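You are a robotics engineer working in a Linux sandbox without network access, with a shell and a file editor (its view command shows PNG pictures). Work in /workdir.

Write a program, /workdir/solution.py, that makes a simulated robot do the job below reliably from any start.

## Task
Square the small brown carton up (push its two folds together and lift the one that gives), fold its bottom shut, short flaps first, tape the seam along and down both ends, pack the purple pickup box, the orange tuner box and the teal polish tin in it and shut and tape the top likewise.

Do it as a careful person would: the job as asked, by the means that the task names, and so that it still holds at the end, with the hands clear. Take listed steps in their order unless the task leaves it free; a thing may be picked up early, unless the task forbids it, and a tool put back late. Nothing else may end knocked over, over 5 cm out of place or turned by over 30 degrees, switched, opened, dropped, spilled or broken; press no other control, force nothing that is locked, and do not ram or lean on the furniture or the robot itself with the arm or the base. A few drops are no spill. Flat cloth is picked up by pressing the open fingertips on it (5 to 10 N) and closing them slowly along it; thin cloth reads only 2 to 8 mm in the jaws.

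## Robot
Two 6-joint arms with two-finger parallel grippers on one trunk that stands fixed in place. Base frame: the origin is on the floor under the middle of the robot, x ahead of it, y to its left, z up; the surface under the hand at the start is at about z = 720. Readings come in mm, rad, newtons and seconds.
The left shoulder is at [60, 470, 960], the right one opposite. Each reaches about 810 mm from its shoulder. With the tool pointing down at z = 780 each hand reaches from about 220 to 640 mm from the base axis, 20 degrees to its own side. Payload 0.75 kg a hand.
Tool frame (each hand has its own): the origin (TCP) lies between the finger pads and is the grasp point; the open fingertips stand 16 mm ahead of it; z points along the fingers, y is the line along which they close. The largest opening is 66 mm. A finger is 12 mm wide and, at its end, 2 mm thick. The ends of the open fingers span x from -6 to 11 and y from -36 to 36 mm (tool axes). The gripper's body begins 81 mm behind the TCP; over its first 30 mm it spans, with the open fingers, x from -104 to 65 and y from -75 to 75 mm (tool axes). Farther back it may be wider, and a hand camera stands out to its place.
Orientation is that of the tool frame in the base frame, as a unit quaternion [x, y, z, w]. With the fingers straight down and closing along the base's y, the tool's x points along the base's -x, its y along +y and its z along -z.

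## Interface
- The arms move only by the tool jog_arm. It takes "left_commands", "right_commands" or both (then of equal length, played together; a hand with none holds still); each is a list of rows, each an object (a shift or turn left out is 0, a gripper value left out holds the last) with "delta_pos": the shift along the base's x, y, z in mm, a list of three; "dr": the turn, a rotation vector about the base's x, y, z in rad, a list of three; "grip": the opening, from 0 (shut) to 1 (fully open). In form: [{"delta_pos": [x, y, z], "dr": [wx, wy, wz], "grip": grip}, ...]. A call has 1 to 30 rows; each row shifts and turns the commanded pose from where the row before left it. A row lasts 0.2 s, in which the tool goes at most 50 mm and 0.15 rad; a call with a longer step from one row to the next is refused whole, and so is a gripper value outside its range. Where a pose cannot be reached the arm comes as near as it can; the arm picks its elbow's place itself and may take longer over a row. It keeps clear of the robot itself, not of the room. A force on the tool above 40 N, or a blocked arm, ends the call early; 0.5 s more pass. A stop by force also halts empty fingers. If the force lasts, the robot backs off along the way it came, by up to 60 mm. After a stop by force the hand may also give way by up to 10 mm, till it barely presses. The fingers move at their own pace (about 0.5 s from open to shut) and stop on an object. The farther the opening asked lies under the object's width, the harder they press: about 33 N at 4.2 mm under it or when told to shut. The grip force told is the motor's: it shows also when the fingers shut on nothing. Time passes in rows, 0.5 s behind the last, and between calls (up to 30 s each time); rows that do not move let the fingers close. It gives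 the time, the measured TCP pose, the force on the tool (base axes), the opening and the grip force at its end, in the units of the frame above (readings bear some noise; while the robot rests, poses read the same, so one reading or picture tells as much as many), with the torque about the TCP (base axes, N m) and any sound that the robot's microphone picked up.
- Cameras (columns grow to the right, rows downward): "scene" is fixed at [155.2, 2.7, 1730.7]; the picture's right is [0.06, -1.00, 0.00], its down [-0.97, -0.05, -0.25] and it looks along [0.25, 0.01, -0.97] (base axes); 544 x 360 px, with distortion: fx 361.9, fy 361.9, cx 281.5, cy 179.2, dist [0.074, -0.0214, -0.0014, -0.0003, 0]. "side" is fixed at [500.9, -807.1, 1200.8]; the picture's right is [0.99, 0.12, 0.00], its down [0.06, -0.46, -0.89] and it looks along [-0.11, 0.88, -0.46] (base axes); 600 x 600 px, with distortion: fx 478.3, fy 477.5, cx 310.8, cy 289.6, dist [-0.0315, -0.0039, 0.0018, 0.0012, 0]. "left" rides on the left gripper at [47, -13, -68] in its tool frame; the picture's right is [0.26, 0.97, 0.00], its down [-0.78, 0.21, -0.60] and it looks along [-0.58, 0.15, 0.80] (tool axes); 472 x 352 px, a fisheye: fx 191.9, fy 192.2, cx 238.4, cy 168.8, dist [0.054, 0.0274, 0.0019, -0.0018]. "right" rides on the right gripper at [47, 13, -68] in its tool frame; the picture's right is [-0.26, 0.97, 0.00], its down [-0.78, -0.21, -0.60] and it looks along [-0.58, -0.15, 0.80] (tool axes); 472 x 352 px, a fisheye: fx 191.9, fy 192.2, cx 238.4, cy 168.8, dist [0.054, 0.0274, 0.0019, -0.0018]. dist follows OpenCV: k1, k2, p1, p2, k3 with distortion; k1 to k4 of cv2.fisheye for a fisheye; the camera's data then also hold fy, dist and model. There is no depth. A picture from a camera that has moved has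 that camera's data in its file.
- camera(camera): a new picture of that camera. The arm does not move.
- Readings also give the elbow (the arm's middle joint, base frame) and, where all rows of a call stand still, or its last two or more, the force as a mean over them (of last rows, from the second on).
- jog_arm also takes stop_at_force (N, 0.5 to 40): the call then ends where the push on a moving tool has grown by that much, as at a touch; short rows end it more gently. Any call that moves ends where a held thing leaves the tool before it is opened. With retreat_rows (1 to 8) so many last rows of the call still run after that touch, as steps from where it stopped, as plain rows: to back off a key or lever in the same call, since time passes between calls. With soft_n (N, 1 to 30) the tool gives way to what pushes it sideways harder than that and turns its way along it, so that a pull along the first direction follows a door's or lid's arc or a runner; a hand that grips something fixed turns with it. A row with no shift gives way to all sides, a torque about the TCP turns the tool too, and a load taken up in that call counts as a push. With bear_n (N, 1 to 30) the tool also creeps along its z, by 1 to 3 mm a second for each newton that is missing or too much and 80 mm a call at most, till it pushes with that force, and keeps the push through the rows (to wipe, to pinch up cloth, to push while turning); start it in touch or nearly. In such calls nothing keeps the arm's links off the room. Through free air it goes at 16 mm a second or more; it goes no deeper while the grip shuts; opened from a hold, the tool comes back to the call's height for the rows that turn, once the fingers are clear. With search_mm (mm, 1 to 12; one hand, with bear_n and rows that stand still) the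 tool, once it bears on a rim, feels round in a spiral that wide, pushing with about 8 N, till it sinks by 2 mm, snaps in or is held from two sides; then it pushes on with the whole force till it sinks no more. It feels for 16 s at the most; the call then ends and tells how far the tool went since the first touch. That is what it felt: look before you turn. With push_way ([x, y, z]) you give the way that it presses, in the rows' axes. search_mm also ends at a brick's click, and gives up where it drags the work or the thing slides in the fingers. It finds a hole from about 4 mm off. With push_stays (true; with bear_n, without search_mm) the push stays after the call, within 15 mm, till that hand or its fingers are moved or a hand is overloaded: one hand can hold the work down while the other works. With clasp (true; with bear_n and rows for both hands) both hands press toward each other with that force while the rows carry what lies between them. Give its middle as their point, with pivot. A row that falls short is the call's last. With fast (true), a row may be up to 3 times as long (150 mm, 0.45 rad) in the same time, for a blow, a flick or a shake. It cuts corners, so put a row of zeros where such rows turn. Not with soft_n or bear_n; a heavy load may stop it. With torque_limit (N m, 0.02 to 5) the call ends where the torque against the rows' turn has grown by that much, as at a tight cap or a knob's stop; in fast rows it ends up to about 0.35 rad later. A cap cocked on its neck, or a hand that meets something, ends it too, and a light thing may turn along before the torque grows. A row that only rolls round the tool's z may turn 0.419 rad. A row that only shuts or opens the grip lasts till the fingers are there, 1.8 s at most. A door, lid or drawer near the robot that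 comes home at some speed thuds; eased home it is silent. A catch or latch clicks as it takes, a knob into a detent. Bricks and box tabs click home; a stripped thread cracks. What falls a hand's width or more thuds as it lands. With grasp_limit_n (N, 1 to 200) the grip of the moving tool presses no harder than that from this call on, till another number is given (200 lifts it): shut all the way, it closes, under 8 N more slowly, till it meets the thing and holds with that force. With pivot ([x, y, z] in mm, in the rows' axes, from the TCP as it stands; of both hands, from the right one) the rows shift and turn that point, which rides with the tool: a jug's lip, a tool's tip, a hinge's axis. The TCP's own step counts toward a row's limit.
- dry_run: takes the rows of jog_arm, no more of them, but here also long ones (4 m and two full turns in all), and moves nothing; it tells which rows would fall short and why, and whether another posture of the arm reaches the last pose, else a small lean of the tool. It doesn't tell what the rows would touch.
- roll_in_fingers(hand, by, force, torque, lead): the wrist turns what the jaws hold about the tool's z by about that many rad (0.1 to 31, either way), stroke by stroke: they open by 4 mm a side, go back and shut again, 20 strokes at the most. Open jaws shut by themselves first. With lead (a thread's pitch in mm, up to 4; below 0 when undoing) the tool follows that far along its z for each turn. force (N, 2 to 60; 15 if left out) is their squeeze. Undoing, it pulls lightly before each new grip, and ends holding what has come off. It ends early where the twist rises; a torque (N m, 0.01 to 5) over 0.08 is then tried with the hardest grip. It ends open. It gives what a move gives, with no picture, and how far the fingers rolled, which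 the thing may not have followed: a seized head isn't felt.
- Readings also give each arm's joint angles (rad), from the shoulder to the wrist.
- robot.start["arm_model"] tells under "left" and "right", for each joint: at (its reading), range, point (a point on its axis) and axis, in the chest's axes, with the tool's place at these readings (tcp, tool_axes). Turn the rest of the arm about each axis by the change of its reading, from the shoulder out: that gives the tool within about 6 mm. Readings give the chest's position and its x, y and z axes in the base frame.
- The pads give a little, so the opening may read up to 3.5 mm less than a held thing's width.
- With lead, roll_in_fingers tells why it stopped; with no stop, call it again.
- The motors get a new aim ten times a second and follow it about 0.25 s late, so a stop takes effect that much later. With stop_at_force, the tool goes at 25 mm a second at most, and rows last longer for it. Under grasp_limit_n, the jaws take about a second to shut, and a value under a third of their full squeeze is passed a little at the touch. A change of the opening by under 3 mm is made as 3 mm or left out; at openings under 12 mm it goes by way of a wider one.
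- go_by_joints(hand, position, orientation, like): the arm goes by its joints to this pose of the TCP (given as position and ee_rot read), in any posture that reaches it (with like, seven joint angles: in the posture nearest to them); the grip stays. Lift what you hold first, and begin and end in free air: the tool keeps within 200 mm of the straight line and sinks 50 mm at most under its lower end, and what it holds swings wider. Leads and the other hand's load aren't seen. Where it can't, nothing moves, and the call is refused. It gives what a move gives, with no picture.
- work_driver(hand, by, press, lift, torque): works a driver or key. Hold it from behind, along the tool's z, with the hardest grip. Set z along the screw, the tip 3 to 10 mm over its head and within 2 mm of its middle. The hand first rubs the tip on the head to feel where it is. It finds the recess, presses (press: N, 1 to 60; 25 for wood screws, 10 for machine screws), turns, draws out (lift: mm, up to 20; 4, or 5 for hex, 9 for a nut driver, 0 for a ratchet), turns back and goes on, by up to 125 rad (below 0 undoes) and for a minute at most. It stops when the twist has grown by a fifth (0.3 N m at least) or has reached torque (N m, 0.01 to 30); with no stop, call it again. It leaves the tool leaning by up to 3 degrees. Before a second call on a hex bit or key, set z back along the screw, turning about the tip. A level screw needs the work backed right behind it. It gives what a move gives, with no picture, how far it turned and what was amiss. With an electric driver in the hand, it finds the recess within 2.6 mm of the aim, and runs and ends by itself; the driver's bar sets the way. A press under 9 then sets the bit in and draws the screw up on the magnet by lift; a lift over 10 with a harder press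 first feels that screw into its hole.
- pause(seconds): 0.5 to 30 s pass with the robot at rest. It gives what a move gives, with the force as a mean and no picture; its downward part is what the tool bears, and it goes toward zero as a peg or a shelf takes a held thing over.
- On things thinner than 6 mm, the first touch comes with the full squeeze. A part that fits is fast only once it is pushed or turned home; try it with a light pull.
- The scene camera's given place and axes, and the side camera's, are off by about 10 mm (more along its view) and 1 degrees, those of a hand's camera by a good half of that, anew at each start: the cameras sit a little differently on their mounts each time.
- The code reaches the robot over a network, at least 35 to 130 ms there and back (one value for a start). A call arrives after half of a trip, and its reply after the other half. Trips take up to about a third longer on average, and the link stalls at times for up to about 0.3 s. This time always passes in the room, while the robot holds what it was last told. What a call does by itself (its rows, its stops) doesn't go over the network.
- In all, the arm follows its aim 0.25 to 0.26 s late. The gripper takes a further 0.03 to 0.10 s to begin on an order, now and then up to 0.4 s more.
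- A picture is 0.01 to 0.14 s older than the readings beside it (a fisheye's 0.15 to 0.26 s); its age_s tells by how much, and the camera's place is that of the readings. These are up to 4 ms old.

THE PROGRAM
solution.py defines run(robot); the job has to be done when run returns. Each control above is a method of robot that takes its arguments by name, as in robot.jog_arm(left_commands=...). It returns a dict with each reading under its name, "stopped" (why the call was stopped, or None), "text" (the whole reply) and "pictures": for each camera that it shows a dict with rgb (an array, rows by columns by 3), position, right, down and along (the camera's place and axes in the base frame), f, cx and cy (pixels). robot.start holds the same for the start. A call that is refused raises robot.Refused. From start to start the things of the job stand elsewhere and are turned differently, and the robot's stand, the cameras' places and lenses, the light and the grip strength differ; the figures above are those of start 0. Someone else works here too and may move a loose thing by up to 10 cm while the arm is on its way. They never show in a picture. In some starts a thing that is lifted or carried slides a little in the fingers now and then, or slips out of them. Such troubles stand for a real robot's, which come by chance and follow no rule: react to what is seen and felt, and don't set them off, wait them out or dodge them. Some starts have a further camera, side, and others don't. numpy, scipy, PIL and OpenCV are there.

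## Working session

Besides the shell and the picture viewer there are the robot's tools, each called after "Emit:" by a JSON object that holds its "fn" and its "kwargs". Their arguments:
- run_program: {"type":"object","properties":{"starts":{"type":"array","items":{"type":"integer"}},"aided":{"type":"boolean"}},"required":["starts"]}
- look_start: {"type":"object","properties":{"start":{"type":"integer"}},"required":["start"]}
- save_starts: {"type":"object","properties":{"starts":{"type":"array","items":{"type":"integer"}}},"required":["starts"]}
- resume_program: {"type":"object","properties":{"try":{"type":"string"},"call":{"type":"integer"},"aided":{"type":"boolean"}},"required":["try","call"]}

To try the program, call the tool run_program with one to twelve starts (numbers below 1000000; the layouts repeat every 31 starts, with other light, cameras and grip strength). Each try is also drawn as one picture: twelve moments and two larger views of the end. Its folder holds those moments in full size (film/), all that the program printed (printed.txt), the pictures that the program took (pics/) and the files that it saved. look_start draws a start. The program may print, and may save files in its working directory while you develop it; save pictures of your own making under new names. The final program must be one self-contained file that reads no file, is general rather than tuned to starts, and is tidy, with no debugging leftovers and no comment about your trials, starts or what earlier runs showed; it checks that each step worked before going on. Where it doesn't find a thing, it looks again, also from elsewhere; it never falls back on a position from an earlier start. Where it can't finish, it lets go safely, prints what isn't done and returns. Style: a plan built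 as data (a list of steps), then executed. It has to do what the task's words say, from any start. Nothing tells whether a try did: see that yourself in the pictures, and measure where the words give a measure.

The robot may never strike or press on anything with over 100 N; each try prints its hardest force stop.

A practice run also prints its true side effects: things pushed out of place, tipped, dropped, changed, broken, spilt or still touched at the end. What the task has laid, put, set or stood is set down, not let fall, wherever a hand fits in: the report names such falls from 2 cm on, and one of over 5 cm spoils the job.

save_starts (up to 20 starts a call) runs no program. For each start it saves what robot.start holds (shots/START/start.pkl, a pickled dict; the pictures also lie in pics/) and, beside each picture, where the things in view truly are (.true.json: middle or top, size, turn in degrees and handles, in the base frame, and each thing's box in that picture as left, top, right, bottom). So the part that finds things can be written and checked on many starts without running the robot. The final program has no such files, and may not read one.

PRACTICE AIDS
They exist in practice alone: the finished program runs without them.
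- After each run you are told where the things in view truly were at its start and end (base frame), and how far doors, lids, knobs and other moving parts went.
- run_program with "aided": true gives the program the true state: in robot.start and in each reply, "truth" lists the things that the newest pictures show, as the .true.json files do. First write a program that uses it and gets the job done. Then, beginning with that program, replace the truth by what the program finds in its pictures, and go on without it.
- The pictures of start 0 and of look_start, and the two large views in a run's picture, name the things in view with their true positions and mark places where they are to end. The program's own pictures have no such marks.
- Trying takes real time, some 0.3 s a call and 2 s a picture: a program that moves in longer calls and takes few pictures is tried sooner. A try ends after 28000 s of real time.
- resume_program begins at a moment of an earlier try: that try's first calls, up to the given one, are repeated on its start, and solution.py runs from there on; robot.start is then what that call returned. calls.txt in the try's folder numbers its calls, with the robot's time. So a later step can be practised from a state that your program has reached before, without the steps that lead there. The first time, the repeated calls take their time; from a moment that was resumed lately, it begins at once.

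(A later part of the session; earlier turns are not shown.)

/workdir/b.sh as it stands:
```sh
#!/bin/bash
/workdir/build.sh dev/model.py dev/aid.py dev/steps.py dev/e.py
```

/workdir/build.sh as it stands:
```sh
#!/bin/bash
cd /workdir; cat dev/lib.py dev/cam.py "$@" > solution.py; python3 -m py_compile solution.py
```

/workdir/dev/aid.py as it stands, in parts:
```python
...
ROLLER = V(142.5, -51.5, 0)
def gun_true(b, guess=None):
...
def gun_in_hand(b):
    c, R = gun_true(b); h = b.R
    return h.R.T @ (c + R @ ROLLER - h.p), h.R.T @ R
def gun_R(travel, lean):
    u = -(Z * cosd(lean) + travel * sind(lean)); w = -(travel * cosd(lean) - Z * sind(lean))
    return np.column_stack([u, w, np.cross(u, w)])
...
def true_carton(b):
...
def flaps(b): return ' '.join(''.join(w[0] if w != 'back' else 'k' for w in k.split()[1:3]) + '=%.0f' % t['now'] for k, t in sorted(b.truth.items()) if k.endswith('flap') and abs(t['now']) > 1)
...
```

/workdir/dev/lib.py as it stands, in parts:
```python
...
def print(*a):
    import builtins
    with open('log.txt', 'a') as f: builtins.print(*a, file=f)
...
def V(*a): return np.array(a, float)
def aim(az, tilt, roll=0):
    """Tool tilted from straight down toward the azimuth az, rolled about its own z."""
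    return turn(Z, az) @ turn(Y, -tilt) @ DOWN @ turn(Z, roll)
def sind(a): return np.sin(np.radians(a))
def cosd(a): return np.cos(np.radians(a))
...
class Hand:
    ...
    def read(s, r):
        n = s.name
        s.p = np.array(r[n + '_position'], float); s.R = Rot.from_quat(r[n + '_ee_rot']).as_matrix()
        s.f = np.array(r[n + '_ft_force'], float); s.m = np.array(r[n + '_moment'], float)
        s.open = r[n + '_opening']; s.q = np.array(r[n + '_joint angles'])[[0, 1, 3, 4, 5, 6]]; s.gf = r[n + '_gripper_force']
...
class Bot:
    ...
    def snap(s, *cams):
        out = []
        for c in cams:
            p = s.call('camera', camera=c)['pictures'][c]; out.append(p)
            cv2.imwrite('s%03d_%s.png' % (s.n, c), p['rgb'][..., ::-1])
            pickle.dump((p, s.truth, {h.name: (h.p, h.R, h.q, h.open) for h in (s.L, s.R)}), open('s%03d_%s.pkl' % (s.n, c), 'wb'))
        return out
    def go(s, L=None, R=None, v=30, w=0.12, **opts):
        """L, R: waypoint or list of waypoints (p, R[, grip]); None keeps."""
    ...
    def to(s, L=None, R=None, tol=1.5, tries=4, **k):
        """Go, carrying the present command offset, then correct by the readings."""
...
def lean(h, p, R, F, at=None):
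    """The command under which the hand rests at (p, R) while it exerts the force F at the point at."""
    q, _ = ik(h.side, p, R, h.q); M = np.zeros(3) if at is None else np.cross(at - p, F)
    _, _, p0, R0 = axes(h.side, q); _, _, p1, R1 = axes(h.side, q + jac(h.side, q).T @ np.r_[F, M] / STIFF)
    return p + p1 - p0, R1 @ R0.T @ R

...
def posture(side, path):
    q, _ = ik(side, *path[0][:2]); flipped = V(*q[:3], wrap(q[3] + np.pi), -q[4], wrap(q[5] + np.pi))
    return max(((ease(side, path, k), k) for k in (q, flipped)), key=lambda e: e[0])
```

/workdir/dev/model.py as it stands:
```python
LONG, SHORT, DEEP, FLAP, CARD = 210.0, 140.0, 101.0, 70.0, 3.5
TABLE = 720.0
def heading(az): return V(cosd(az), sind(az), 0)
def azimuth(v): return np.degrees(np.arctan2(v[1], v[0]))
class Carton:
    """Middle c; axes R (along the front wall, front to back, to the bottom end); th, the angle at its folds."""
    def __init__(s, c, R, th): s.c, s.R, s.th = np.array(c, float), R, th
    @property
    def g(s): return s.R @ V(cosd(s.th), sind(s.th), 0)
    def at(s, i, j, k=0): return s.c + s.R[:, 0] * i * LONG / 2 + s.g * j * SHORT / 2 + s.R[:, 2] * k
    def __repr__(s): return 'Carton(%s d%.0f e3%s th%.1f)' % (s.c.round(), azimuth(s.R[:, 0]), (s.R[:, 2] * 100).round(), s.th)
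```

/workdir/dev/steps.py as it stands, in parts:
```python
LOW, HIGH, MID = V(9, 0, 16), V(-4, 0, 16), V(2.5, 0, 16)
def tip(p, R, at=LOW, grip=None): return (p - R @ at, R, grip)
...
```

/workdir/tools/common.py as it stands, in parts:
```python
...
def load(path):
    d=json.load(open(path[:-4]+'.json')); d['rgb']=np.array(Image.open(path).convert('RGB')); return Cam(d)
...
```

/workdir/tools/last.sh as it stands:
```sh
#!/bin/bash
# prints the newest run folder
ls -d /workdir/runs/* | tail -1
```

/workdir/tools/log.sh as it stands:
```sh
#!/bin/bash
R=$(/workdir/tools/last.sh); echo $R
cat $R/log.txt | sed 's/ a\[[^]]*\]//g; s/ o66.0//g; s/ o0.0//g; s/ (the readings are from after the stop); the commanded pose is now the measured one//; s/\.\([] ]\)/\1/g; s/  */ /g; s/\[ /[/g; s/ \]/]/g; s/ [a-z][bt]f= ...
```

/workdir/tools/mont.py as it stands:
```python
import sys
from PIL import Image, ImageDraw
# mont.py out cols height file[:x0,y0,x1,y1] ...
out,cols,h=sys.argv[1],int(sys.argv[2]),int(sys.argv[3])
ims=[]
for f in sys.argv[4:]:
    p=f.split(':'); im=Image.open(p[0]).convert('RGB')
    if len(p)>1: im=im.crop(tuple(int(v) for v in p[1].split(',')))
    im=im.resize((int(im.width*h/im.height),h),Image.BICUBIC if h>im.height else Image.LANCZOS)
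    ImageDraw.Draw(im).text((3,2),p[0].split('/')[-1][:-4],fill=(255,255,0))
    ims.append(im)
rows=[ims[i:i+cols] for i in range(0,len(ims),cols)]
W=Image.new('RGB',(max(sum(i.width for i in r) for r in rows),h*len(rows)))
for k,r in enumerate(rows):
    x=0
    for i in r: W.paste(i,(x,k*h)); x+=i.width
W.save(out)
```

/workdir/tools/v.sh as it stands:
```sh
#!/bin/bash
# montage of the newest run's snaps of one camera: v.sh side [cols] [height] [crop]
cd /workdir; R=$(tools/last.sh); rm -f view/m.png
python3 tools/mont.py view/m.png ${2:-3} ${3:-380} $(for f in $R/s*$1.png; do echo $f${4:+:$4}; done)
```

Emit:
{"fn": "resume_program", "kwargs": {"try": "033_start8", "call": 171, "aided": true}}

```text
start 8: the program ran to its end; ended at 437 s after 24 calls; force stops 0; side effects: order carton back bottom is still touched; order carton front bottom is still touched; tape gun is still touched; picture: runs/034_start8/film.png
truly, at the start (base frame, mm): small brown carton middle [357.0, -88.0, 722.0], turned -96.0 degrees; purple pickup box middle [477.0, 131.0, 749.0], turned -122.0 degrees; small brown carton inside top [313.0, -84.0, 793.0], turned -96.0 degrees; orange tuner box middle [399.0, 186.0, 751.0], turned -129.0 degrees; teal polish tin middle [322.0, 241.0, 754.0], turned -125.0 degrees; order board middle [399.0, 186.0, 724.0], turned -125.0 degrees; small brown carton left wall middle [361.0, -53.0, 728.0], turned to 2.0 degrees (shut 90.0, open 0.0); small brown carton left bottom flap middle [279.0, -45.0, 728.0], turned to 0.0 degrees (shut 90.0, open 0.0); small brown carton front bottom flap middle [271.0, -79.0, 722.0], turned to 0.0 degrees (shut 90.0, open 0.0); small brown carton left top flap middle [443.0, -62.0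, 728.0], turned to 0.0 degrees (shut 90.0, open 0.0); small brown carton front top flap middle [443.0, -98.0, 722.0], turned to 0.0 degrees (shut 90.0, open 0.0); small brown carton back wall middle [342.0, -227.0, 731.0], turned to 178.0 degrees (shut 90.0, open 0.0); small brown carton back bottom flap middle [256.0, -218.0, 731.0], turned to 0.0 degrees (shut 90.0, open 0.0); small brown carton back top flap middle [428.0, -237.0, 731.0], turned to 0.0 degrees (shut 90.0, open 0.0); small brown carton right wall middle [338.0, -263.0, 724.0], turned to 2.0 degrees (shut 90.0, open 0.0); small brown carton right bottom flap middle [256.0, -254.0, 724.0], turned to -0.0 degrees (shut 90.0, open 0.0)
truly, at the end (base frame, mm): small brown carton middle [331.0, -166.0, 841.0], turned -41.0 degrees; purple pickup box middle [477.0, 131.0, 749.0], turned -122.0 degrees; small brown carton inside top [378.0, -112.0, 886.0], turned -41.0 degrees; orange tuner box middle [399.0, 186.0, 751.0], turned -129.0 degrees; teal polish tin middle [322.0, 241.0, 754.0], turned -125.0 degrees; small brown carton left bottom flap middle [325.0, -65.0, 888.0], turned to 90.0 degrees (shut 90.0, open 0.0); red tape gun middle [438.0, -160.0, 1047.0], turned -135.0 degrees; small brown carton front bottom flap middle [355.0, -139.0, 892.0], turned to 90.3 degrees (shut 90.0, open 0.0); small brown carton back bottom flap middle [403.0, -84.0, 892.0], turned to 90.3 degrees (shut 90.0, open 0.0); small brown carton left wall middle [298.0, -41.0, 841.0], turned to 89.7 degrees (shut 90.0, open 0.0); small brown carton back wall middle [426.0, -58.0, 841.0], turned to 90.3 degrees (shut 90.0, open 0.0); small brown carton right bottom flap middle [432.0, -158.0, 888.0], turned to 90.0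 degrees (shut 90.0, open 0.0); small brown carton left top flap middle [298.0, -41.0, 759.0], turned to -0.0 degrees (shut 90.0, open 0.0); small brown carton front top flap middle [333.0, -164.0, 755.0], turned to 2.9 degrees (shut 90.0, open 0.0); small brown carton right wall middle [459.0, -182.0, 841.0], turned to 89.7 degrees (shut 90.0, open 0.0); small brown carton back top flap middle [427.0, -57.0, 755.0], turned to -1.5 degrees (shut 90.0, open 0.0)
truly, parts that move: small brown carton left wall turns from 90 (shut) to 0 (open) degrees: 2 at the start, 2 to 89.9 on the way, 89.7 at the end; small brown carton left bottom flap turns from 90 (shut) to 0 (open) degrees: 0 at the start, 0 to 90 on the way, 90 at the end; small brown carton front bottom flap turns from 90 (shut) to 0 (open) degrees: 0 at the start, -1.5 to 90.3 on the way, 90.3 at the end; small brown carton left top flap turns from 90 (shut) to 0 (open) degrees: 0 at the start, 0 to 0 on the way, -0 at the end; small brown carton front top flap turns from 90 (shut) to 0 (open) degrees: 0 at the start, -1.5 to 4.4 on the way, 2.9 at the end; small brown carton back wall turns from 90 (shut) to 0 (open) degrees: 178 at the start, 90.1 to 178 on the way, 90.3 at the end; small brown carton back bottom flap turns from 90 (shut) to 0 (open) degrees: 0 at the start, 0 to 90.3 on the way, 90.3 at the end; small brown carton back top flap turns from 90 (shut) to 0 (open) degrees: 0 at the start, -3.8 to 7.1 on the way, -1.5 at the end
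```

```bash
cd /workdir; tools/log.sh; R=$(tools/last.sh); python3 tools/mont.py view/m.png 3 420 $(for f in $R/s*side.png; do echo $f:100,40,520,440; done) $R/s*scene.png $R/s*left.png $R/s*right.png
```

```text
/workdir/runs/034_start8

176 held l p[326 -77 913] e[1 -4 18] f[-3 4 17] o65 Carton([379 -111 841] d-41 e3[0 -0 100] th89.8) kb=90 kt=-1 fb=90 ft=2 lb=90 rb=90
178 turned roller [-204 -29 5] lean -10 hand [-137 -41 103] fR [2 -5] fL [5 19] Carton([379 -111 841] d-41 e3[0 -0 100] th89.7) kb=90 kt=-1 fb=90 ft=3 lb=90 rb=90
181 near roller [-143 12 -55] lean -9 hand [-139 -38 103] fR [-0 -6] fL [5 19] Carton([379 -111 841] d-41 e3[0 -0 100] th89.7) kb=90 kt=-1 fb=90 ft=3 lb=90 rb=90
182 roller [-120 6 -42] lean -10 hand [-138 -39 104] fR [-4 -6] fL [5 19] Carton([379 -111 841] d-41 e3[0 -0 100] th89.7) kb=90 kt=-1 fb=90 ft=3 lb=90 rb=90
183 roller [-117 6 -41] lean -11 hand [-137 -41 104] fR [-7 -4] fL [6 19] Carton([379 -111 841] d-41 e3[0 -0 100] th89.7) kb=90 kt=-1 fb=90 ft=3 lb=90 rb=90
185 roller [-119 9 -23] lean -10 hand [-139 -38 103] fR [-4 -6] fL [6 19] Carton([379 -111 841] d-41 e3[0 -0 100] th89.7) kb=90 kt=-1 fb=90 ft=3 lb=90 rb=90
186 roller [-120 5 -3] lean -9 hand [-137 -37 106] fR [-4 -6] fL [4 19] Carton([379 -111 841] d-41 e3[0 -0 100] th89.7) kb=90 kt=-1 fb=90 ft=3 lb=90 rb=90
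188 roller [-108 5 9] lean -6 hand [-138 -40 104] fR [-3 -4] fL [4 18] Carton([379 -111 841] d-41 e3[0 -0 100] th89.7) kb=90 kt=-1 fb=90 ft=3 lb=90 rb=90
189 roller [-111 11 7] lean 1 hand [-141 -40 103] fR [-3 -3] fL [5 19] Carton([379 -111 841] d-41 e3[0 -0 100] th89.7) kb=90 kt=-1 fb=90 ft=3 lb=90 rb=90
 ! 190 None ['heard: rip']
190 roller [-83 6 12] lean 1 hand [-138 -42 106] fR [0 -0] fL [3 18] Carton([379 -112 841] d-41 e3[0 -0 100] th89.7) kb=90 kt=-2 fb=90 ft=3 lb=90 rb=90
 ! 191 None ['heard: rip, rip']
191 roller [-24 12 12] lean -1 hand [-141 -46 102] fR [-2 2] fL [4 18] Carton([379 -112 841] d-41 e3[0 -0 100] th89.7) kb=90 kt=-2 fb=90 ft=3 lb=90 rb=90
```

View /workdir/view/m.png

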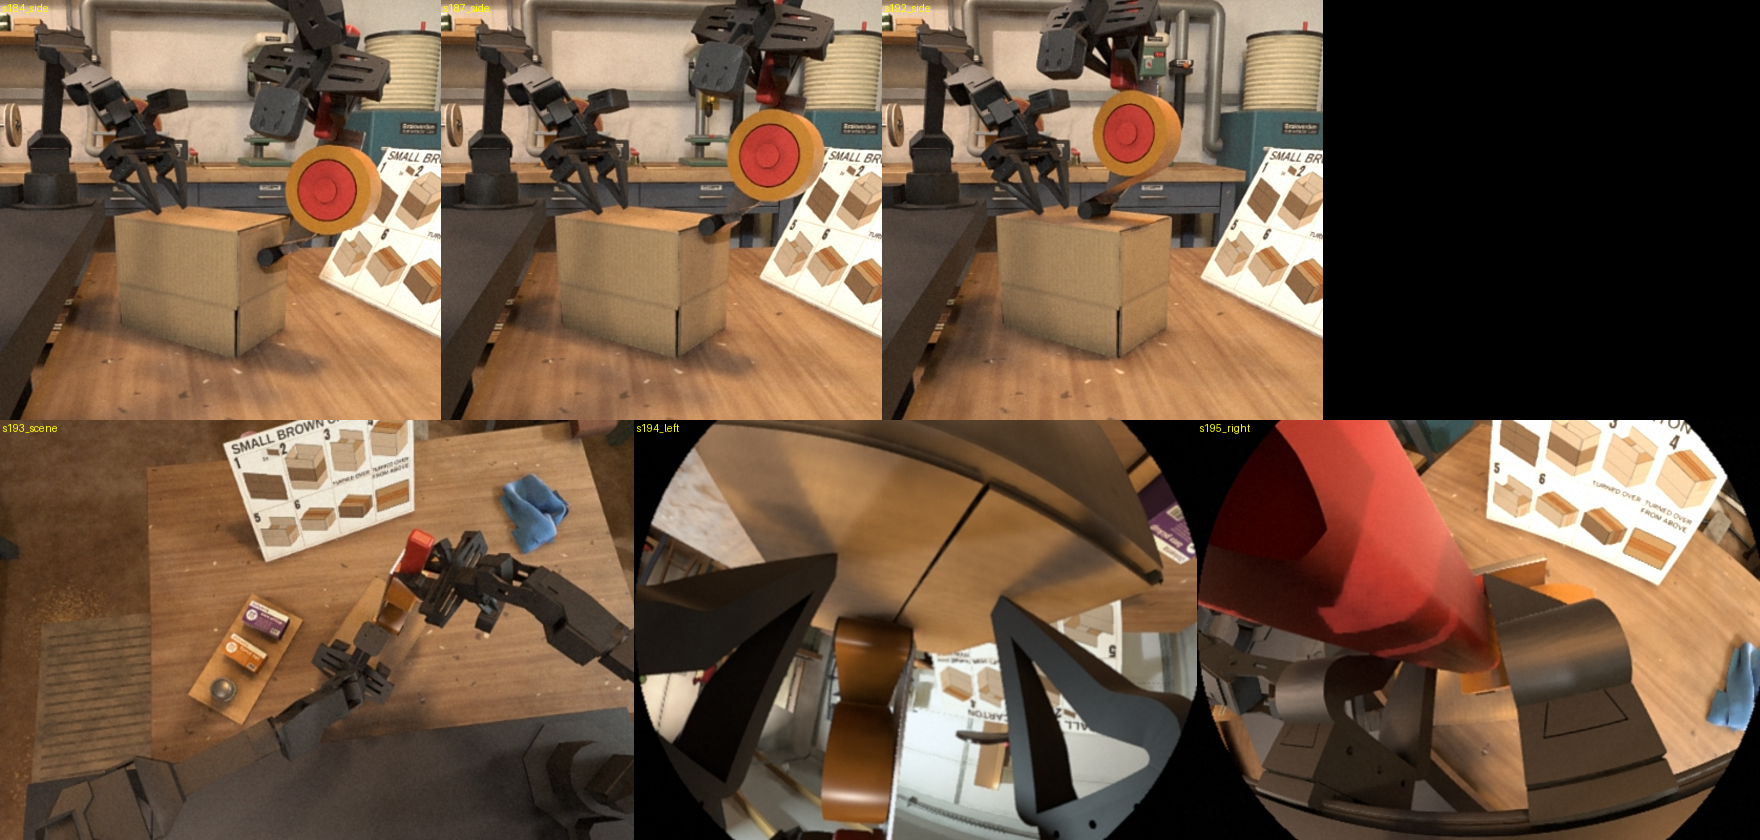

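```bash
cd /workdir; python3 - <<'E'
import cv2,numpy as np
R='runs/034_start8/'
a=[cv2.resize(cv2.imread(R+f)[y0:y0+130,x0:x0+170],(680,520),interpolation=cv2.INTER_LANCZOS4) for f,x0,y0 in (('s184_side.png',300,215),('s192_side.png',265,190))]
cv2.imwrite('view/m.png',np.hstack(a))
E
grep -n -i "tape\|rip" runs/034_start8/printed.txt | head; python3 - <<'E'
import pickle
p,t,h=pickle.load(open('/workdir/runs/034_start8/s192_side.pkl','rb')); print(list(t)); print(t['red tape gun'])
E
```

```text
['carton', 'purple pickup box', 'carton inside', 'orange tuner box', 'teal polish tin', 'order board', 'carton left wall', 'carton left bottom flap', 'carton front bottom flap', 'carton left top flap', 'carton front top flap', 'carton back wall', 'carton back bottom flap', 'carton back top flap', 'carton right wall', 'carton right bottom flap', 'carton right top flap', 'red tape gun', 'blue flannel']
{'name': 'red tape gun', 'centre': [438.0, -160.0, 1047.0], 'size': [307.0, 125.0, 58.0], 'yaw': -135.0, 'tilt': 86, 'foot_top_z': [891.0, 1203.0], 'handles': [[429.0, -145.0, 1140.0]], 'n': 192}
```

View /workdir/view/m.png

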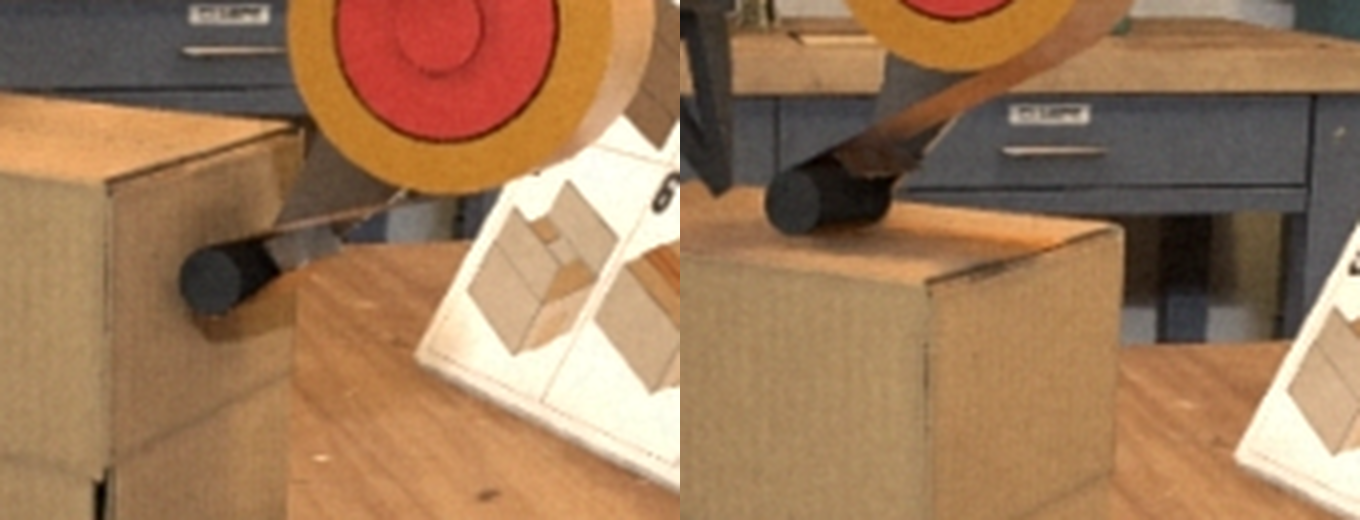

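```bash
cd /workdir
cat >> dev/steps.py <<'E'
class Taper:
    def __init__(s, b):
        s.b = b; m = true_carton(b); s.T = -m.R[:, 0] * np.sign(-m.R[1, 0]); s.top = m.c + Z * 52.3; s.o, s.G = gun_in_hand(b); s.off = (b.R.cp - b.R.p)
    def pose(s, a, z, lam, F=None):
        Rg = gun_R(s.T, lam) @ s.G.T; p = s.top + s.T * a + Z * z
        return (p - Rg @ s.o, Rg) if F is None else lean(s.b.R, p - Rg @ s.o, Rg, F, p)
    def rep(s, tag=''):
        b = s.b; T = s.T; c, Gw = gun_true(b); r = c + Gw @ ROLLER - true_carton(b).c - Z * 52.3; o1, G1 = gun_in_hand(b)
        print(b.n, tag, 'roller', V(r @ T, r @ np.cross(Z, T), r[2]).round(), 'lean %.0f tilt %.0f yaw %.0f' % (np.degrees(np.arctan2(-Gw[:, 0] @ T, -Gw[2, 0])), np.degrees(Gw[2, 2]), np.degrees(Gw[:, 2] @ T)), 'hand', o1.round(), 'fR', V(b.R.f @ T, b.R.f[2]).round(), 'fL', V(b.L.f @ T, b.L.f[2]).round(), true_carton(b).c.round(), flaps(b))
    def step(s, a, z, lam, F=None, v=5):
        q = s.pose(a, z, lam, F); r = s.b.go(R=(q[0] + s.off, q[1]), v=v, w=0.08); s.rep(); return r
    def settle(s, a, z, lam):
        s.step(a, z, lam, v=15)
        for k in range(2): s.o, s.G = gun_in_hand(s.b); s.off = s.b.R.cp - s.b.R.p; s.step(a, z, lam)
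E
cat > dev/e.py <<'E'
RESUME=(34,181)
def main(b):
    t = Taper(b); T = t.T
    for lam, F in ((-10, 7), (-35, 4), (-35, 8), (-60, 5), (-60, 10)):
        print('try', lam, F); t.settle(-135, -60, lam); t.step(-119, -60, lam, T * F); r = t.step(-119, -15, lam, T * F)
        if 'rip' in r['text']: break
        t.step(-135, -15, lam)
    b.snap('side')
E
./b.sh
```

```text
(no output)
```

Emit:
{"fn": "resume_program", "kwargs": {"try": "034_start8", "call": 181, "aided": true}}

```text
start 8: the program ran to its end; ended at 429 s after 6 calls; force stops 0; side effects: order carton back bottom is still touched; order carton front bottom is still touched; tape gun is still touched; picture: runs/035_start8/film.png
truly, at the start (base frame, mm): small brown carton middle [357.0, -88.0, 722.0], turned -96.0 degrees; purple pickup box middle [477.0, 131.0, 749.0], turned -122.0 degrees; small brown carton inside top [313.0, -84.0, 793.0], turned -96.0 degrees; orange tuner box middle [399.0, 186.0, 751.0], turned -129.0 degrees; teal polish tin middle [322.0, 241.0, 754.0], turned -125.0 degrees; order board middle [399.0, 186.0, 724.0], turned -125.0 degrees; small brown carton left wall middle [361.0, -53.0, 728.0], turned to 2.0 degrees (shut 90.0, open 0.0); small brown carton left bottom flap middle [279.0, -45.0, 728.0], turned to 0.0 degrees (shut 90.0, open 0.0); small brown carton front bottom flap middle [271.0, -79.0, 722.0], turned to 0.0 degrees (shut 90.0, open 0.0); small brown carton left top flap middle [443.0, -62.0, 728.0], turned to 0.0 degrees (shut 90.0, open 0.0); small brown carton front top flap middle [443.0, -98.0, 722.0], turned to 0.0 degrees (shut 90.0, open 0.0); small brown carton back wall middle [342.0, -227.0, 731.0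], turned to 178.0 degrees (shut 90.0, open 0.0); small brown carton back bottom flap middle [256.0, -218.0, 731.0], turned to 0.0 degrees (shut 90.0, open 0.0); small brown carton back top flap middle [428.0, -237.0, 731.0], turned to 0.0 degrees (shut 90.0, open 0.0); small brown carton right wall middle [338.0, -263.0, 724.0], turned to 2.0 degrees (shut 90.0, open 0.0); small brown carton right bottom flap middle [256.0, -254.0, 724.0], turned to -0.0 degrees (shut 90.0, open 0.0)
truly, at the end (base frame, mm): small brown carton middle [331.0, -166.0, 841.0], turned -41.0 degrees; purple pickup box middle [477.0, 131.0, 749.0], turned -122.0 degrees; small brown carton inside top [378.0, -111.0, 886.0], turned -41.0 degrees; orange tuner box middle [399.0, 186.0, 751.0], turned -129.0 degrees; teal polish tin middle [322.0, 241.0, 754.0], turned -125.0 degrees; small brown carton left bottom flap middle [325.0, -65.0, 888.0], turned to 90.0 degrees (shut 90.0, open 0.0); red tape gun middle [520.0, -232.0, 1007.0], turned 156.0 degrees; small brown carton front bottom flap middle [355.0, -139.0, 892.0], turned to 90.3 degrees (shut 90.0, open 0.0); small brown carton back bottom flap middle [403.0, -84.0, 892.0], turned to 90.3 degrees (shut 90.0, open 0.0); small brown carton left wall middle [298.0, -41.0, 841.0], turned to 89.7 degrees (shut 90.0, open 0.0); small brown carton back wall middle [426.0, -58.0, 841.0], turned to 90.3 degrees (shut 90.0, open 0.0); small brown carton right bottom flap middle [432.0, -158.0, 888.0], turned to 90.0 degrees (shut 90.0, open 0.0); small brown carton left top flap middle [298.0, -41.0, 759.0], turned to -0.0 degrees (shut 90.0, open 0.0); small brown carton front top flap middle [333.0, -164.0, 755.0], turned to 2.9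 degrees (shut 90.0, open 0.0); small brown carton right wall middle [459.0, -182.0, 841.0], turned to 89.7 degrees (shut 90.0, open 0.0); small brown carton back top flap middle [427.0, -57.0, 755.0], turned to -1.5 degrees (shut 90.0, open 0.0)
truly, parts that move: small brown carton left wall turns from 90 (shut) to 0 (open) degrees: 2 at the start, 2 to 89.8 on the way, 89.7 at the end; small brown carton left bottom flap turns from 90 (shut) to 0 (open) degrees: 0 at the start, 0 to 90 on the way, 90 at the end; small brown carton front bottom flap turns from 90 (shut) to 0 (open) degrees: 0 at the start, 0 to 90.3 on the way, 90.3 at the end; small brown carton left top flap turns from 90 (shut) to 0 (open) degrees: 0 at the start, 0 to 0 on the way, -0 at the end; small brown carton front top flap turns from 90 (shut) to 0 (open) degrees: 0 at the start, 0 to 2.9 on the way, 2.9 at the end; small brown carton back wall turns from 90 (shut) to 0 (open) degrees: 178 at the start, 90.2 to 178 on the way, 90.3 at the end; small brown carton back bottom flap turns from 90 (shut) to 0 (open) degrees: 0 at the start, 0 to 90.3 on the way, 90.3 at the end; small brown carton back top flap turns from 90 (shut) to 0 (open) degrees: 0 at the start, -1.5 to 0 on the way, -1.5 at the end
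```

```bash
cd /workdir; tools/log.sh | cut -c1-130
```

```text
/workdir/runs/035_start8

try -10 7
182 roller [-134 6 -57] lean -10 tilt 3 yaw -1 hand [-139 -40 102] fR [-3 -4] fL [4 19] [379 -111 841] kb=90 kt=-1 fb=90 ft=3 lb=9
183 roller [-135 8 -60] lean -10 tilt 3 yaw -0 hand [-139 -40 103] fR [-3 -5] fL [6 18] [379 -111 841] kb=90 kt=-1 fb=90 ft=3 lb=9
184 roller [-135 8 -59] lean -10 tilt 3 yaw -0 hand [-139 -40 102] fR [-3 -5] fL [4 19] [379 -111 841] kb=90 kt=-1 fb=90 ft=3 lb=9
185 roller [-118 4 -60] lean -8 tilt 3 yaw 2 hand [-141 -31 105] fR [-7 -4] fL [6 18] [379 -112 841] kb=90 kt=-2 fb=90 ft=3 lb=90 
 ! 186 None ['heard: rip']
186 roller [-118 3 -23] lean -7 tilt 2 yaw -0 hand [-140 -26 108] fR [-6 -7] fL [5 19] [379 -112 841] kb=90 kt=-2 fb=90 ft=3 lb=90
```

```bash
cd /workdir
cat > dev/e.py <<'E'
RESUME=(35,187)
def main(b):
    L, R = b.L, b.R; t = Taper(b); T = t.T; n = np.cross(Z, T); t.off = V(0, 0, 8)
    t.step(-119, 0, -10, T * 6); t.step(-116, 8, -8, T * 4 - Z * 4); t.step(-108, 11, -4, T * 2 - Z * 6); t.step(-60, 11, 0, T * 2 - Z * 6); t.step(10, 11, 0, T * 2 - Z * 6)
    b.go(L=(L.p + Z * 25 + T * 20, None), v=8); t.rep('left off'); b.go(L=(L.cp + Z * 40 + T * 40 - n * 60, None)); b.snap('side', 'left')
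    Rl = aim(-95, 42); p = t.top - T * 25 - n * 48
    b.go(L=tip(p + Z * 50 - n * 60, Rl, MID, 0)); t.step(55, 11, 5, T * 2 - Z * 6)
    b.to(L=tip(p + Z * 20, Rl, MID), tries=3); off = (L.cp - L.p) * V(1, 1, 0); q = lean(L, p - Rl @ MID, Rl, -Z * 10); b.go(L=(q[0] + off, q[1]), v=8); t.rep('left on')
    t.step(100, 11, 20, T * 2 - Z * 6); t.step(108, 11, 30, T * 2 - Z * 6); t.step(116, 8, 42, -T * 3 - Z * 5); t.step(119, 0, 55, -T * 6 - Z * 2); b.snap('side', 'scene')
    t.step(119, -25, 60, -T * 7 - Z * 2); t.step(119, -55, 60, -T * 7 - Z * 2); b.snap('side')
    for lam in (50, 40, 30, 20): t.step(119, -55, lam, -T * 6)
    b.snap('side'); t.step(160, -50, 20); t.step(200, 0, 20); b.snap('side', 'scene')
E
./b.sh
```

```text
(no output)
```

Emit:
{"fn": "resume_program", "kwargs": {"try": "035_start8", "call": 187, "aided": true}}

```text
start 8: the program ran to its end; ended at 475 s after 33 calls; force stops 0; side effects: order carton back bottom is still touched; tape gun is still touched; picture: runs/036_start8/film.png
truly, at the start (base frame, mm): small brown carton middle [357.0, -88.0, 722.0], turned -96.0 degrees; purple pickup box middle [477.0, 131.0, 749.0], turned -122.0 degrees; small brown carton inside top [313.0, -84.0, 793.0], turned -96.0 degrees; orange tuner box middle [399.0, 186.0, 751.0], turned -129.0 degrees; teal polish tin middle [322.0, 241.0, 754.0], turned -125.0 degrees; order board middle [399.0, 186.0, 724.0], turned -125.0 degrees; small brown carton left wall middle [361.0, -53.0, 728.0], turned to 2.0 degrees (shut 90.0, open 0.0); small brown carton left bottom flap middle [279.0, -45.0, 728.0], turned to 0.0 degrees (shut 90.0, open 0.0); small brown carton front bottom flap middle [271.0, -79.0, 722.0],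 turned to 0.0 degrees (shut 90.0, open 0.0); small brown carton left top flap middle [443.0, -62.0, 728.0], turned to 0.0 degrees (shut 90.0, open 0.0); small brown carton front top flap middle [443.0, -98.0, 722.0], turned to 0.0 degrees (shut 90.0, open 0.0); small brown carton back wall middle [342.0, -227.0, 731.0], turned to 178.0 degrees (shut 90.0, open 0.0); small brown carton back bottom flap middle [256.0, -218.0, 731.0], turned to 0.0 degrees (shut 90.0, open 0.0); small brown carton back top flap middle [428.0, -237.0, 731.0], turned to 0.0 degrees (shut 90.0, open 0.0); small brown carton right wall middle [338.0, -263.0, 724.0], turned to 2.0 degrees (shut 90.0, open 0.0); small brown carton right bottom flap middle [256.0, -254.0, 724.0], turned to -0.0 degrees (shut 90.0, open 0.0)
truly, at the end (base frame, mm): small brown carton middle [322.0, -162.0, 841.0], turned -44.0 degrees; purple pickup box middle [477.0, 131.0, 749.0], turned -122.0 degrees; small brown carton inside top [371.0, -110.0, 886.0], turned -44.0 degrees; orange tuner box middle [399.0, 186.0, 751.0], turned -129.0 degrees; teal polish tin middle [322.0, 241.0, 754.0], turned -125.0 degrees; small brown carton back bottom flap middle [397.0, -84.0, 892.0], turned to 90.4 degrees (shut 90.0, open 0.0); red tape gun middle [369.0, -94.0, 1050.0], turned -83.0 degrees; small brown carton back wall middle [421.0, -58.0, 841.0], turned to 90.3 degrees (shut 90.0, open 0.0); small brown carton right bottom flap middle [423.0, -159.0, 888.0], turned to 90.0 degrees (shut 90.0, open 0.0); small brown carton front bottom flap middle [346.0, -136.0, 892.0], turned to 90.3 degrees (shut 90.0, open 0.0); small brown carton left bottom flap middle [320.0, -61.0, 888.0], turned to 90.0 degrees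 (shut 90.0, open 0.0); small brown carton right wall middle [449.0, -183.0, 841.0], turned to 89.7 degrees (shut 90.0, open 0.0); small brown carton back top flap middle [422.0, -57.0, 755.0], turned to -2.1 degrees (shut 90.0, open 0.0); small brown carton left wall middle [294.0, -36.0, 841.0], turned to 89.7 degrees (shut 90.0, open 0.0); small brown carton right top flap middle [449.0, -183.0, 759.0], turned to 0.0 degrees (shut 90.0, open 0.0); small brown carton front top flap middle [323.0, -160.0, 755.0], turned to 3.7 degrees (shut 90.0, open 0.0)
truly, parts that move: small brown carton left wall turns from 90 (shut) to 0 (open) degrees: 2 at the start, 2 to 89.7 on the way, 89.7 at the end; small brown carton left bottom flap turns from 90 (shut) to 0 (open) degrees: 0 at the start, 0 to 90 on the way, 90 at the end; small brown carton front bottom flap turns from 90 (shut) to 0 (open) degrees: 0 at the start, 0 to 90.3 on the way, 90.3 at the end; small brown carton left top flap turns from 90 (shut) to 0 (open) degrees: 0 at the start, 0 to 0 on the way, -0 at the end; small brown carton front top flap turns from 90 (shut) to 0 (open) degrees: 0 at the start, 0 to 3.7 on the way, 3.7 at the end; small brown carton back wall turns from 90 (shut) to 0 (open) degrees: 178 at the start, 90.3 to 178 on the way, 90.3 at the end; small brown carton back bottom flap turns from 90 (shut) to 0 (open) degrees: 0 at the start, 0 to 90.4 on the way, 90.4 at the end; small brown carton back top flap turns from 90 (shut) to 0 (open) degrees: 0 at the start, -2.1 to 1.5 on the way, -2.1 at the end
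```

```bash
cd /workdir; tools/log.sh | sed 's/ lb=90//; s/ rb=90//' | cut -c1-170; tools/v.sh side 3 380 60,60,480,440
```

```text
/workdir/runs/036_start8

 ! 188 None ['heard: rip']
188 roller [-76 -6 17] lean -18 tilt 1 yaw 0 hand [-136 -41 109] fR [1 -3] fL [3 16] [379 -112 841] kb=90 kt=-2 fb=90 ft=3
 ! 189 None ['heard: rip']
189 roller [-74 -4 13] lean -17 tilt 3 yaw 1 hand [-135 -42 109] fR [-1 1] fL [3 18] [379 -112 841] kb=90 kt=-2 fb=90 ft=3
190 roller [-78 -0 13] lean -11 tilt 3 yaw -1 hand [-138 -43 107] fR [-0 2] fL [4 18] [379 -112 841] kb=90 kt=-2 fb=90 ft=3
 ! 191 None ['heard: rip']
191 roller [-35 4 13] lean -6 tilt 3 yaw -3 hand [-140 -45 105] fR [-2 3] fL [4 19] [379 -112 841] kb=90 kt=-2 fb=90 ft=3
 ! 192 None ['heard: rip, rip']
192 roller [36 4 13] lean -6 tilt 3 yaw -0 hand [-139 -47 107] fR [-1 3] fL [6 17] [379 -112 841] kb=90 kt=-2 fb=90 ft=3
193 left off roller [34 6 12] lean -7 tilt 4 yaw 1 hand [-139 -48 108] fR [1 1] fL [-5 -1] [374 -106 841] kb=90 kt=2 fb=90
 ? ik right margin -0.29 jump 0.05 [56.1 -2.5 101.9 -8.8 33.5 188.4] [346.8 -73.5 1078.4]
 ! 198 None ['right hand out of reach, approached as far as the arm can: row 8 (row 8: joint 6 at its end (1 is at the shoulder); short by 6.0 mm and 0.017 rad)', 'heard:
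198 roller [48 7 12] lean -2 tilt 3 yaw -1 hand [-141 -49 107] fR [-1 5] fL [6 -0] [374 -106 841] kb=90 kt=2 fb=90
202 left on roller [48 6 12] lean -2 tilt 3 yaw -2 hand [-142 -49 106] fR [-1 4] fL [9 23] [373 -108 841] kb=90 fb=90 ft=2
 ? ik right margin -0.78 jump 0.04 [75.4 4.2 95.1 -40.5 46.4 216.4] [275.9 -13.7 1075.5]
 ! 203 None ['right hand out of reach, approached as far as the arm can: row 2 (row 2: joint 6 at its end (1 is at the shoulder); short by 7.0 mm and 0.017 rad)']
203 roller [49 6 12] lean -2 tilt 3 yaw -2 hand [-141 -50 107] fR [-1 5] fL [9 24] [373 -109 841] kb=90 fb=90 ft=3
 ? ik right margin -0.86 jump 0.04 [83 10.2 90.3 -50.3 55.1 221.2] [246.5 10.7 1066.6]
 ! 204 None ['right hand out of reach, approached as far as the arm can: row 2 (row 2: joint 6 at its end (1 is at the shoulder); short by 6.0 mm and 0.017 rad)']
204 roller [51 5 12] lean -1 tilt 3 yaw -1 hand [-141 -50 107] fR [-2 5] fL [9 25] [373 -109 841] kb=90 fb=90 ft=3
 ? ik right margin -0.84 jump 0.05 [86.7 16.8 86.4 -59.1 63 219.7] [241.5 23.6 1051.1]
 ! 205 None ['right hand out of reach, approached as far as the arm can: row 2 (row 2: joint 6 at its end (1 is at the shoulder); short by 7.0 mm and 0.017 rad)']
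205 roller [52 3 12] lean -0 tilt 3 yaw -2 hand [-141 -50 107] fR [-2 5] fL [8 24] [373 -109 841] kb=90 kt=-1 fb=90 ft=3
 ? ik right margin -0.83 jump 0.06 [85.6 17.8 89 -62.9 62.3 219.3] [255.9 17.8 1036.5]
 ! 206 None ['right hand out of reach, approached as far as the arm can: row 2 (row 2: joint 6 at its end (1 is at the shoulder); short by 7.0 mm and 0.035 rad)']
206 roller [51 7 12] lean 1 tilt 3 yaw -7 hand [-143 -49 104] fR [-1 8] fL [9 24] [373 -109 841] kb=90 kt=-1 fb=90 ft=3
 ? ik right margin -0.88 jump 0.06 [85.9 20.3 90.9 -65.9 62 222.5] [256.5 18.4 1010.8]
 ! 209 None ['right hand out of reach, approached as far as the arm can: row 2 (row 2: joint 6 at its end (1 is at the shoulder); short by 7.0 mm and 0.035 rad)']
209 roller [52 2 11] lean 1 tilt 3 yaw -1 hand [-141 -49 108] fR [-0 9] fL [9 24] [373 -109 841] kb=90 kt=-1 fb=90 ft=3
 ? ik right margin -0.95 jump 0.05 [86.5 22.8 92.4 -68.3 61.4 226.2] [253.4 20.8 986.3]
 ! 210 None ['right hand out of reach, approached as far as the arm can: row 2 (row 2: joint 6 at its end (1 is at the shoulder); short by 7.0 mm and 0.035 rad)']
210 roller [52 -1 12] lean 1 tilt 3 yaw 1 hand [-140 -51 107] fR [-2 9] fL [8 23] [372 -109 841] kb=90 kt=-2 fb=90 ft=3
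 ? ik right margin -0.94 jump 0.05 [86.8 21.9 91.7 -67.5 61 225.7] [249.1 24.7 995.7]
 ! 212 None ['right hand out of reach, approached as far as the arm can: row 2 (row 2: joint 6 at its end (1 is at the shoulder); short by 7.0 mm and 0.035 rad)']
212 roller [51 1 12] lean 2 tilt 3 yaw -2 hand [-141 -52 105] fR [-1 11] fL [7 24] [372 -109 841] kb=90 kt=-2 fb=90 ft=4
 ? ik right margin -0.95 jump 0.05 [86.4 20.8 91.9 -66.1 59.6 226.6] [248.9 24.5 999.6]
 ! 213 None ['right hand out of reach, approached as far as the arm can: row 2 (row 2: joint 6 at its end (1 is at the shoulder); short by 7.0 mm and 0.035 rad)']
213 roller [52 3 12] lean 3 tilt 4 yaw -4 hand [-142 -54 102] fR [-1 12] fL [8 25] [372 -109 841] kb=90 kt=-2 fb=90 ft=4
 ? ik right margin -0.96 jump 0.05 [81.3 14 97.1 -61.1 50.8 226.7] [269.8 5.2 1013]
 ! 214 None ['right hand out of reach, approached as far as the arm can: row 2 (row 2: joint 6 at its end (1 is at the shoulder); short by 7.0 mm and 0.017 rad)']
214 roller [52 3 12] lean 3 tilt 4 yaw -6 hand [-143 -54 101] fR [-1 11] fL [8 24] [372 -109 841] kb=90 kt=-2 fb=90 ft=4
 ? ik right margin -0.92 jump 0.05 [75 8.3 101.9 -54.2 41.1 224.6] [291.7 -15.5 1021]
 ! 215 None ['right hand out of reach, approached as far as the arm can: row 2 (row 2: joint 6 at its end (1 is at the shoulder); short by 6.0 mm and 0.017 rad)']
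215 roller [52 4 11] lean 4 tilt 4 yaw -7 hand [-144 -55 100] fR [-2 13] fL [8 24] [372 -109 841] kb=90 kt=-2 fb=90 ft=4
 ? ik right margin -1.02 jump 0.04 [82.3 11.7 95.8 -52 45.6 230.5] [239.9 22.9 1026.4]
 ! 217 None ['right hand out of reach, approached as far as the arm can: row 2 (row 2: joint 6 at its end (1 is at the shoulder); short by 7.0 mm and 0.017 rad)']
217 roller [54 2 12] lean 4 tilt 4 yaw -5 hand [-143 -56 100] fR [-2 14] fL [7 24] [372 -109 841] kb=90 kt=-2 fb=90 ft=4
 ? ik right margin -0.90 jump 0.04 [86.8 14 82.6 -46.7 56 223.6] [209.8 49.2 1076.4]
 ! 218 None ['right hand out of reach, approached as far as the arm can: row 2 (row 2: joint 6 at its end (1 is at the shoulder); short by 7.0 mm and 0.017 rad)']
218 roller [54 2 11] lean 4 tilt 4 yaw -4 hand [-144 -55 100] fR [-2 16] fL [7 23] [372 -110 841] kb=90 kt=-2 fb=90 ft=4
```

View /workdir/view/m.png

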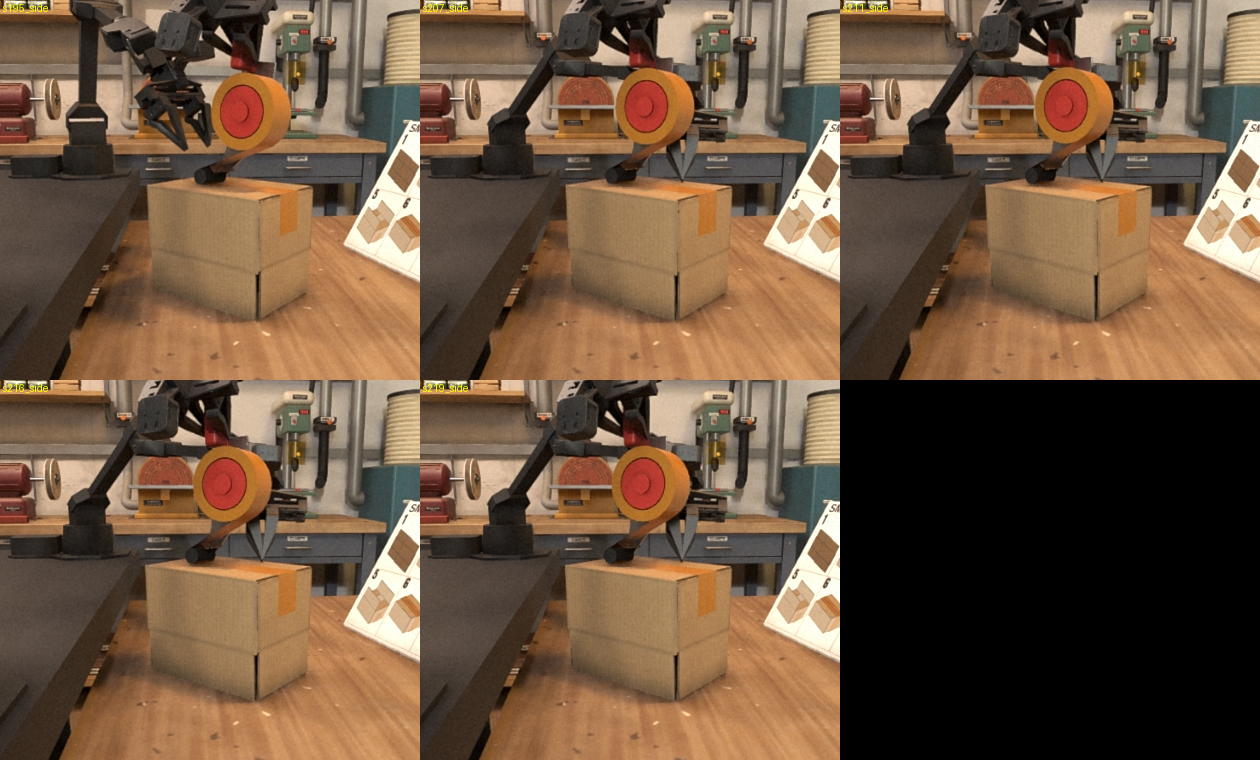

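```bash
cd /workdir
cat > tools/env.py <<'E'
import builtins
_src = ''.join(open('/workdir/dev/%s.py' % f).read() + '\n' for f in ('lib', 'cam', 'model', 'aid', 'steps'))
exec(_src, globals()); print = builtins.print
E
cat > /tmp/a.py <<'E'
import sys; sys.path.insert(0,'/workdir/tools')
from env import *
for flip in (1,-1):
  for piv in (35,15):
    u=V(-cosd(piv)*flip,0,sind(piv)); n=V(-sind(piv)*flip,0,-cosd(piv)); G=np.column_stack([u,np.cross(n,u),n]); o=G@V(181,-33,0)
    for c in ((380,-110),(400,-150)):
      row=[]
      for Taz in (120,130,140,150,160,170,180):
        T=heading(Taz); sc=[]
        for z in (893,824):
          top=V(*c,z)
          def pose(a,h,lam): Rg=gun_R(T,lam)@G.T; return (top+T*a+Z*h-Rg@o,Rg)
          path=[pose(-140,-45,-30),pose(-80,-45,-30),pose(-110,11,-10),pose(0,0,0),pose(100,0,25),pose(100,0,55),pose(90,-50,60),pose(110,-50,25),pose(170,-20,25)]
          s,q=posture(-1,path); sc.append('%5.2f%s'%(s,'+' if q[4]>0 else '-'))
        row.append('%d:%s'%(Taz,'/'.join(sc)))
      print(flip,piv,c,'  '.join(row))
E
python3 /tmp/a.py
```

```text
1 35 (380, -110) 120:-1.25+/-1.44-  130:-1.26+/-1.51+  140:-1.26+/-1.57+  150:-1.31+/-1.67+  160:-1.41+/-0.80+  170:-1.54+/-0.23+  180:-5.98+/-0.94+
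1 35 (400, -150) 120:-1.29+/-1.48-  130:-1.29+/-1.57+  140:-1.30+/-1.64+  150:-1.37+/-1.77+  160:-1.47+/-0.09-  170:-3.61+/-0.51-  180:-2.19+/-0.78+
1 15 (380, -110) 120:-1.79+/-1.68+  130:-1.67+/-1.52+  140:-1.51+/-1.33+  150:-1.29+/-1.11+  160:-0.99+/-0.84+  170:-0.63+/-0.50+  180:-0.32+/-0.28+
1 15 (400, -150) 120:-1.73+/-1.60+  130:-1.59+/-1.43+  140:-1.42+/-1.24+  150:-1.17+/-1.00+  160:-0.87+/-0.72+  170:-0.43+/-0.35+  180:-0.42+/-0.38+
-1 35 (380, -110) 120: 0.26+/-0.11+  130: 0.44+/ 0.02+  140: 0.40+/-0.10+  150: 0.37+/-0.32+  160: 0.16+/-0.80+  170:-0.33+/-0.23+  180:-3.34+/-0.69-
-1 35 (400, -150) 120: 0.41+/-0.11+  130: 0.39+/-0.15+  140: 0.37+/-0.26+  150: 0.34+/-0.63+  160: 0.02+/-0.09-  170:-0.88+/-0.51-  180:-0.87+/-0.77-
-1 15 (380, -110) 120: 0.26-/ 0.30-  130: 0.28-/ 0.43-  140: 0.25-/ 0.48-  150: 0.27-/ 0.47-  160: 0.30-/ 0.31-  170: 0.16-/ 0.09-  180:-0.32-/-0.28-
-1 15 (400, -150) 120: 0.26-/ 0.39-  130: 0.23-/ 0.48-  140: 0.25-/ 0.48-  150: 0.26-/ 0.42-  160: 0.31-/ 0.25-  170: 0.03-/ 0.01-  180:-0.42-/-0.38-
```

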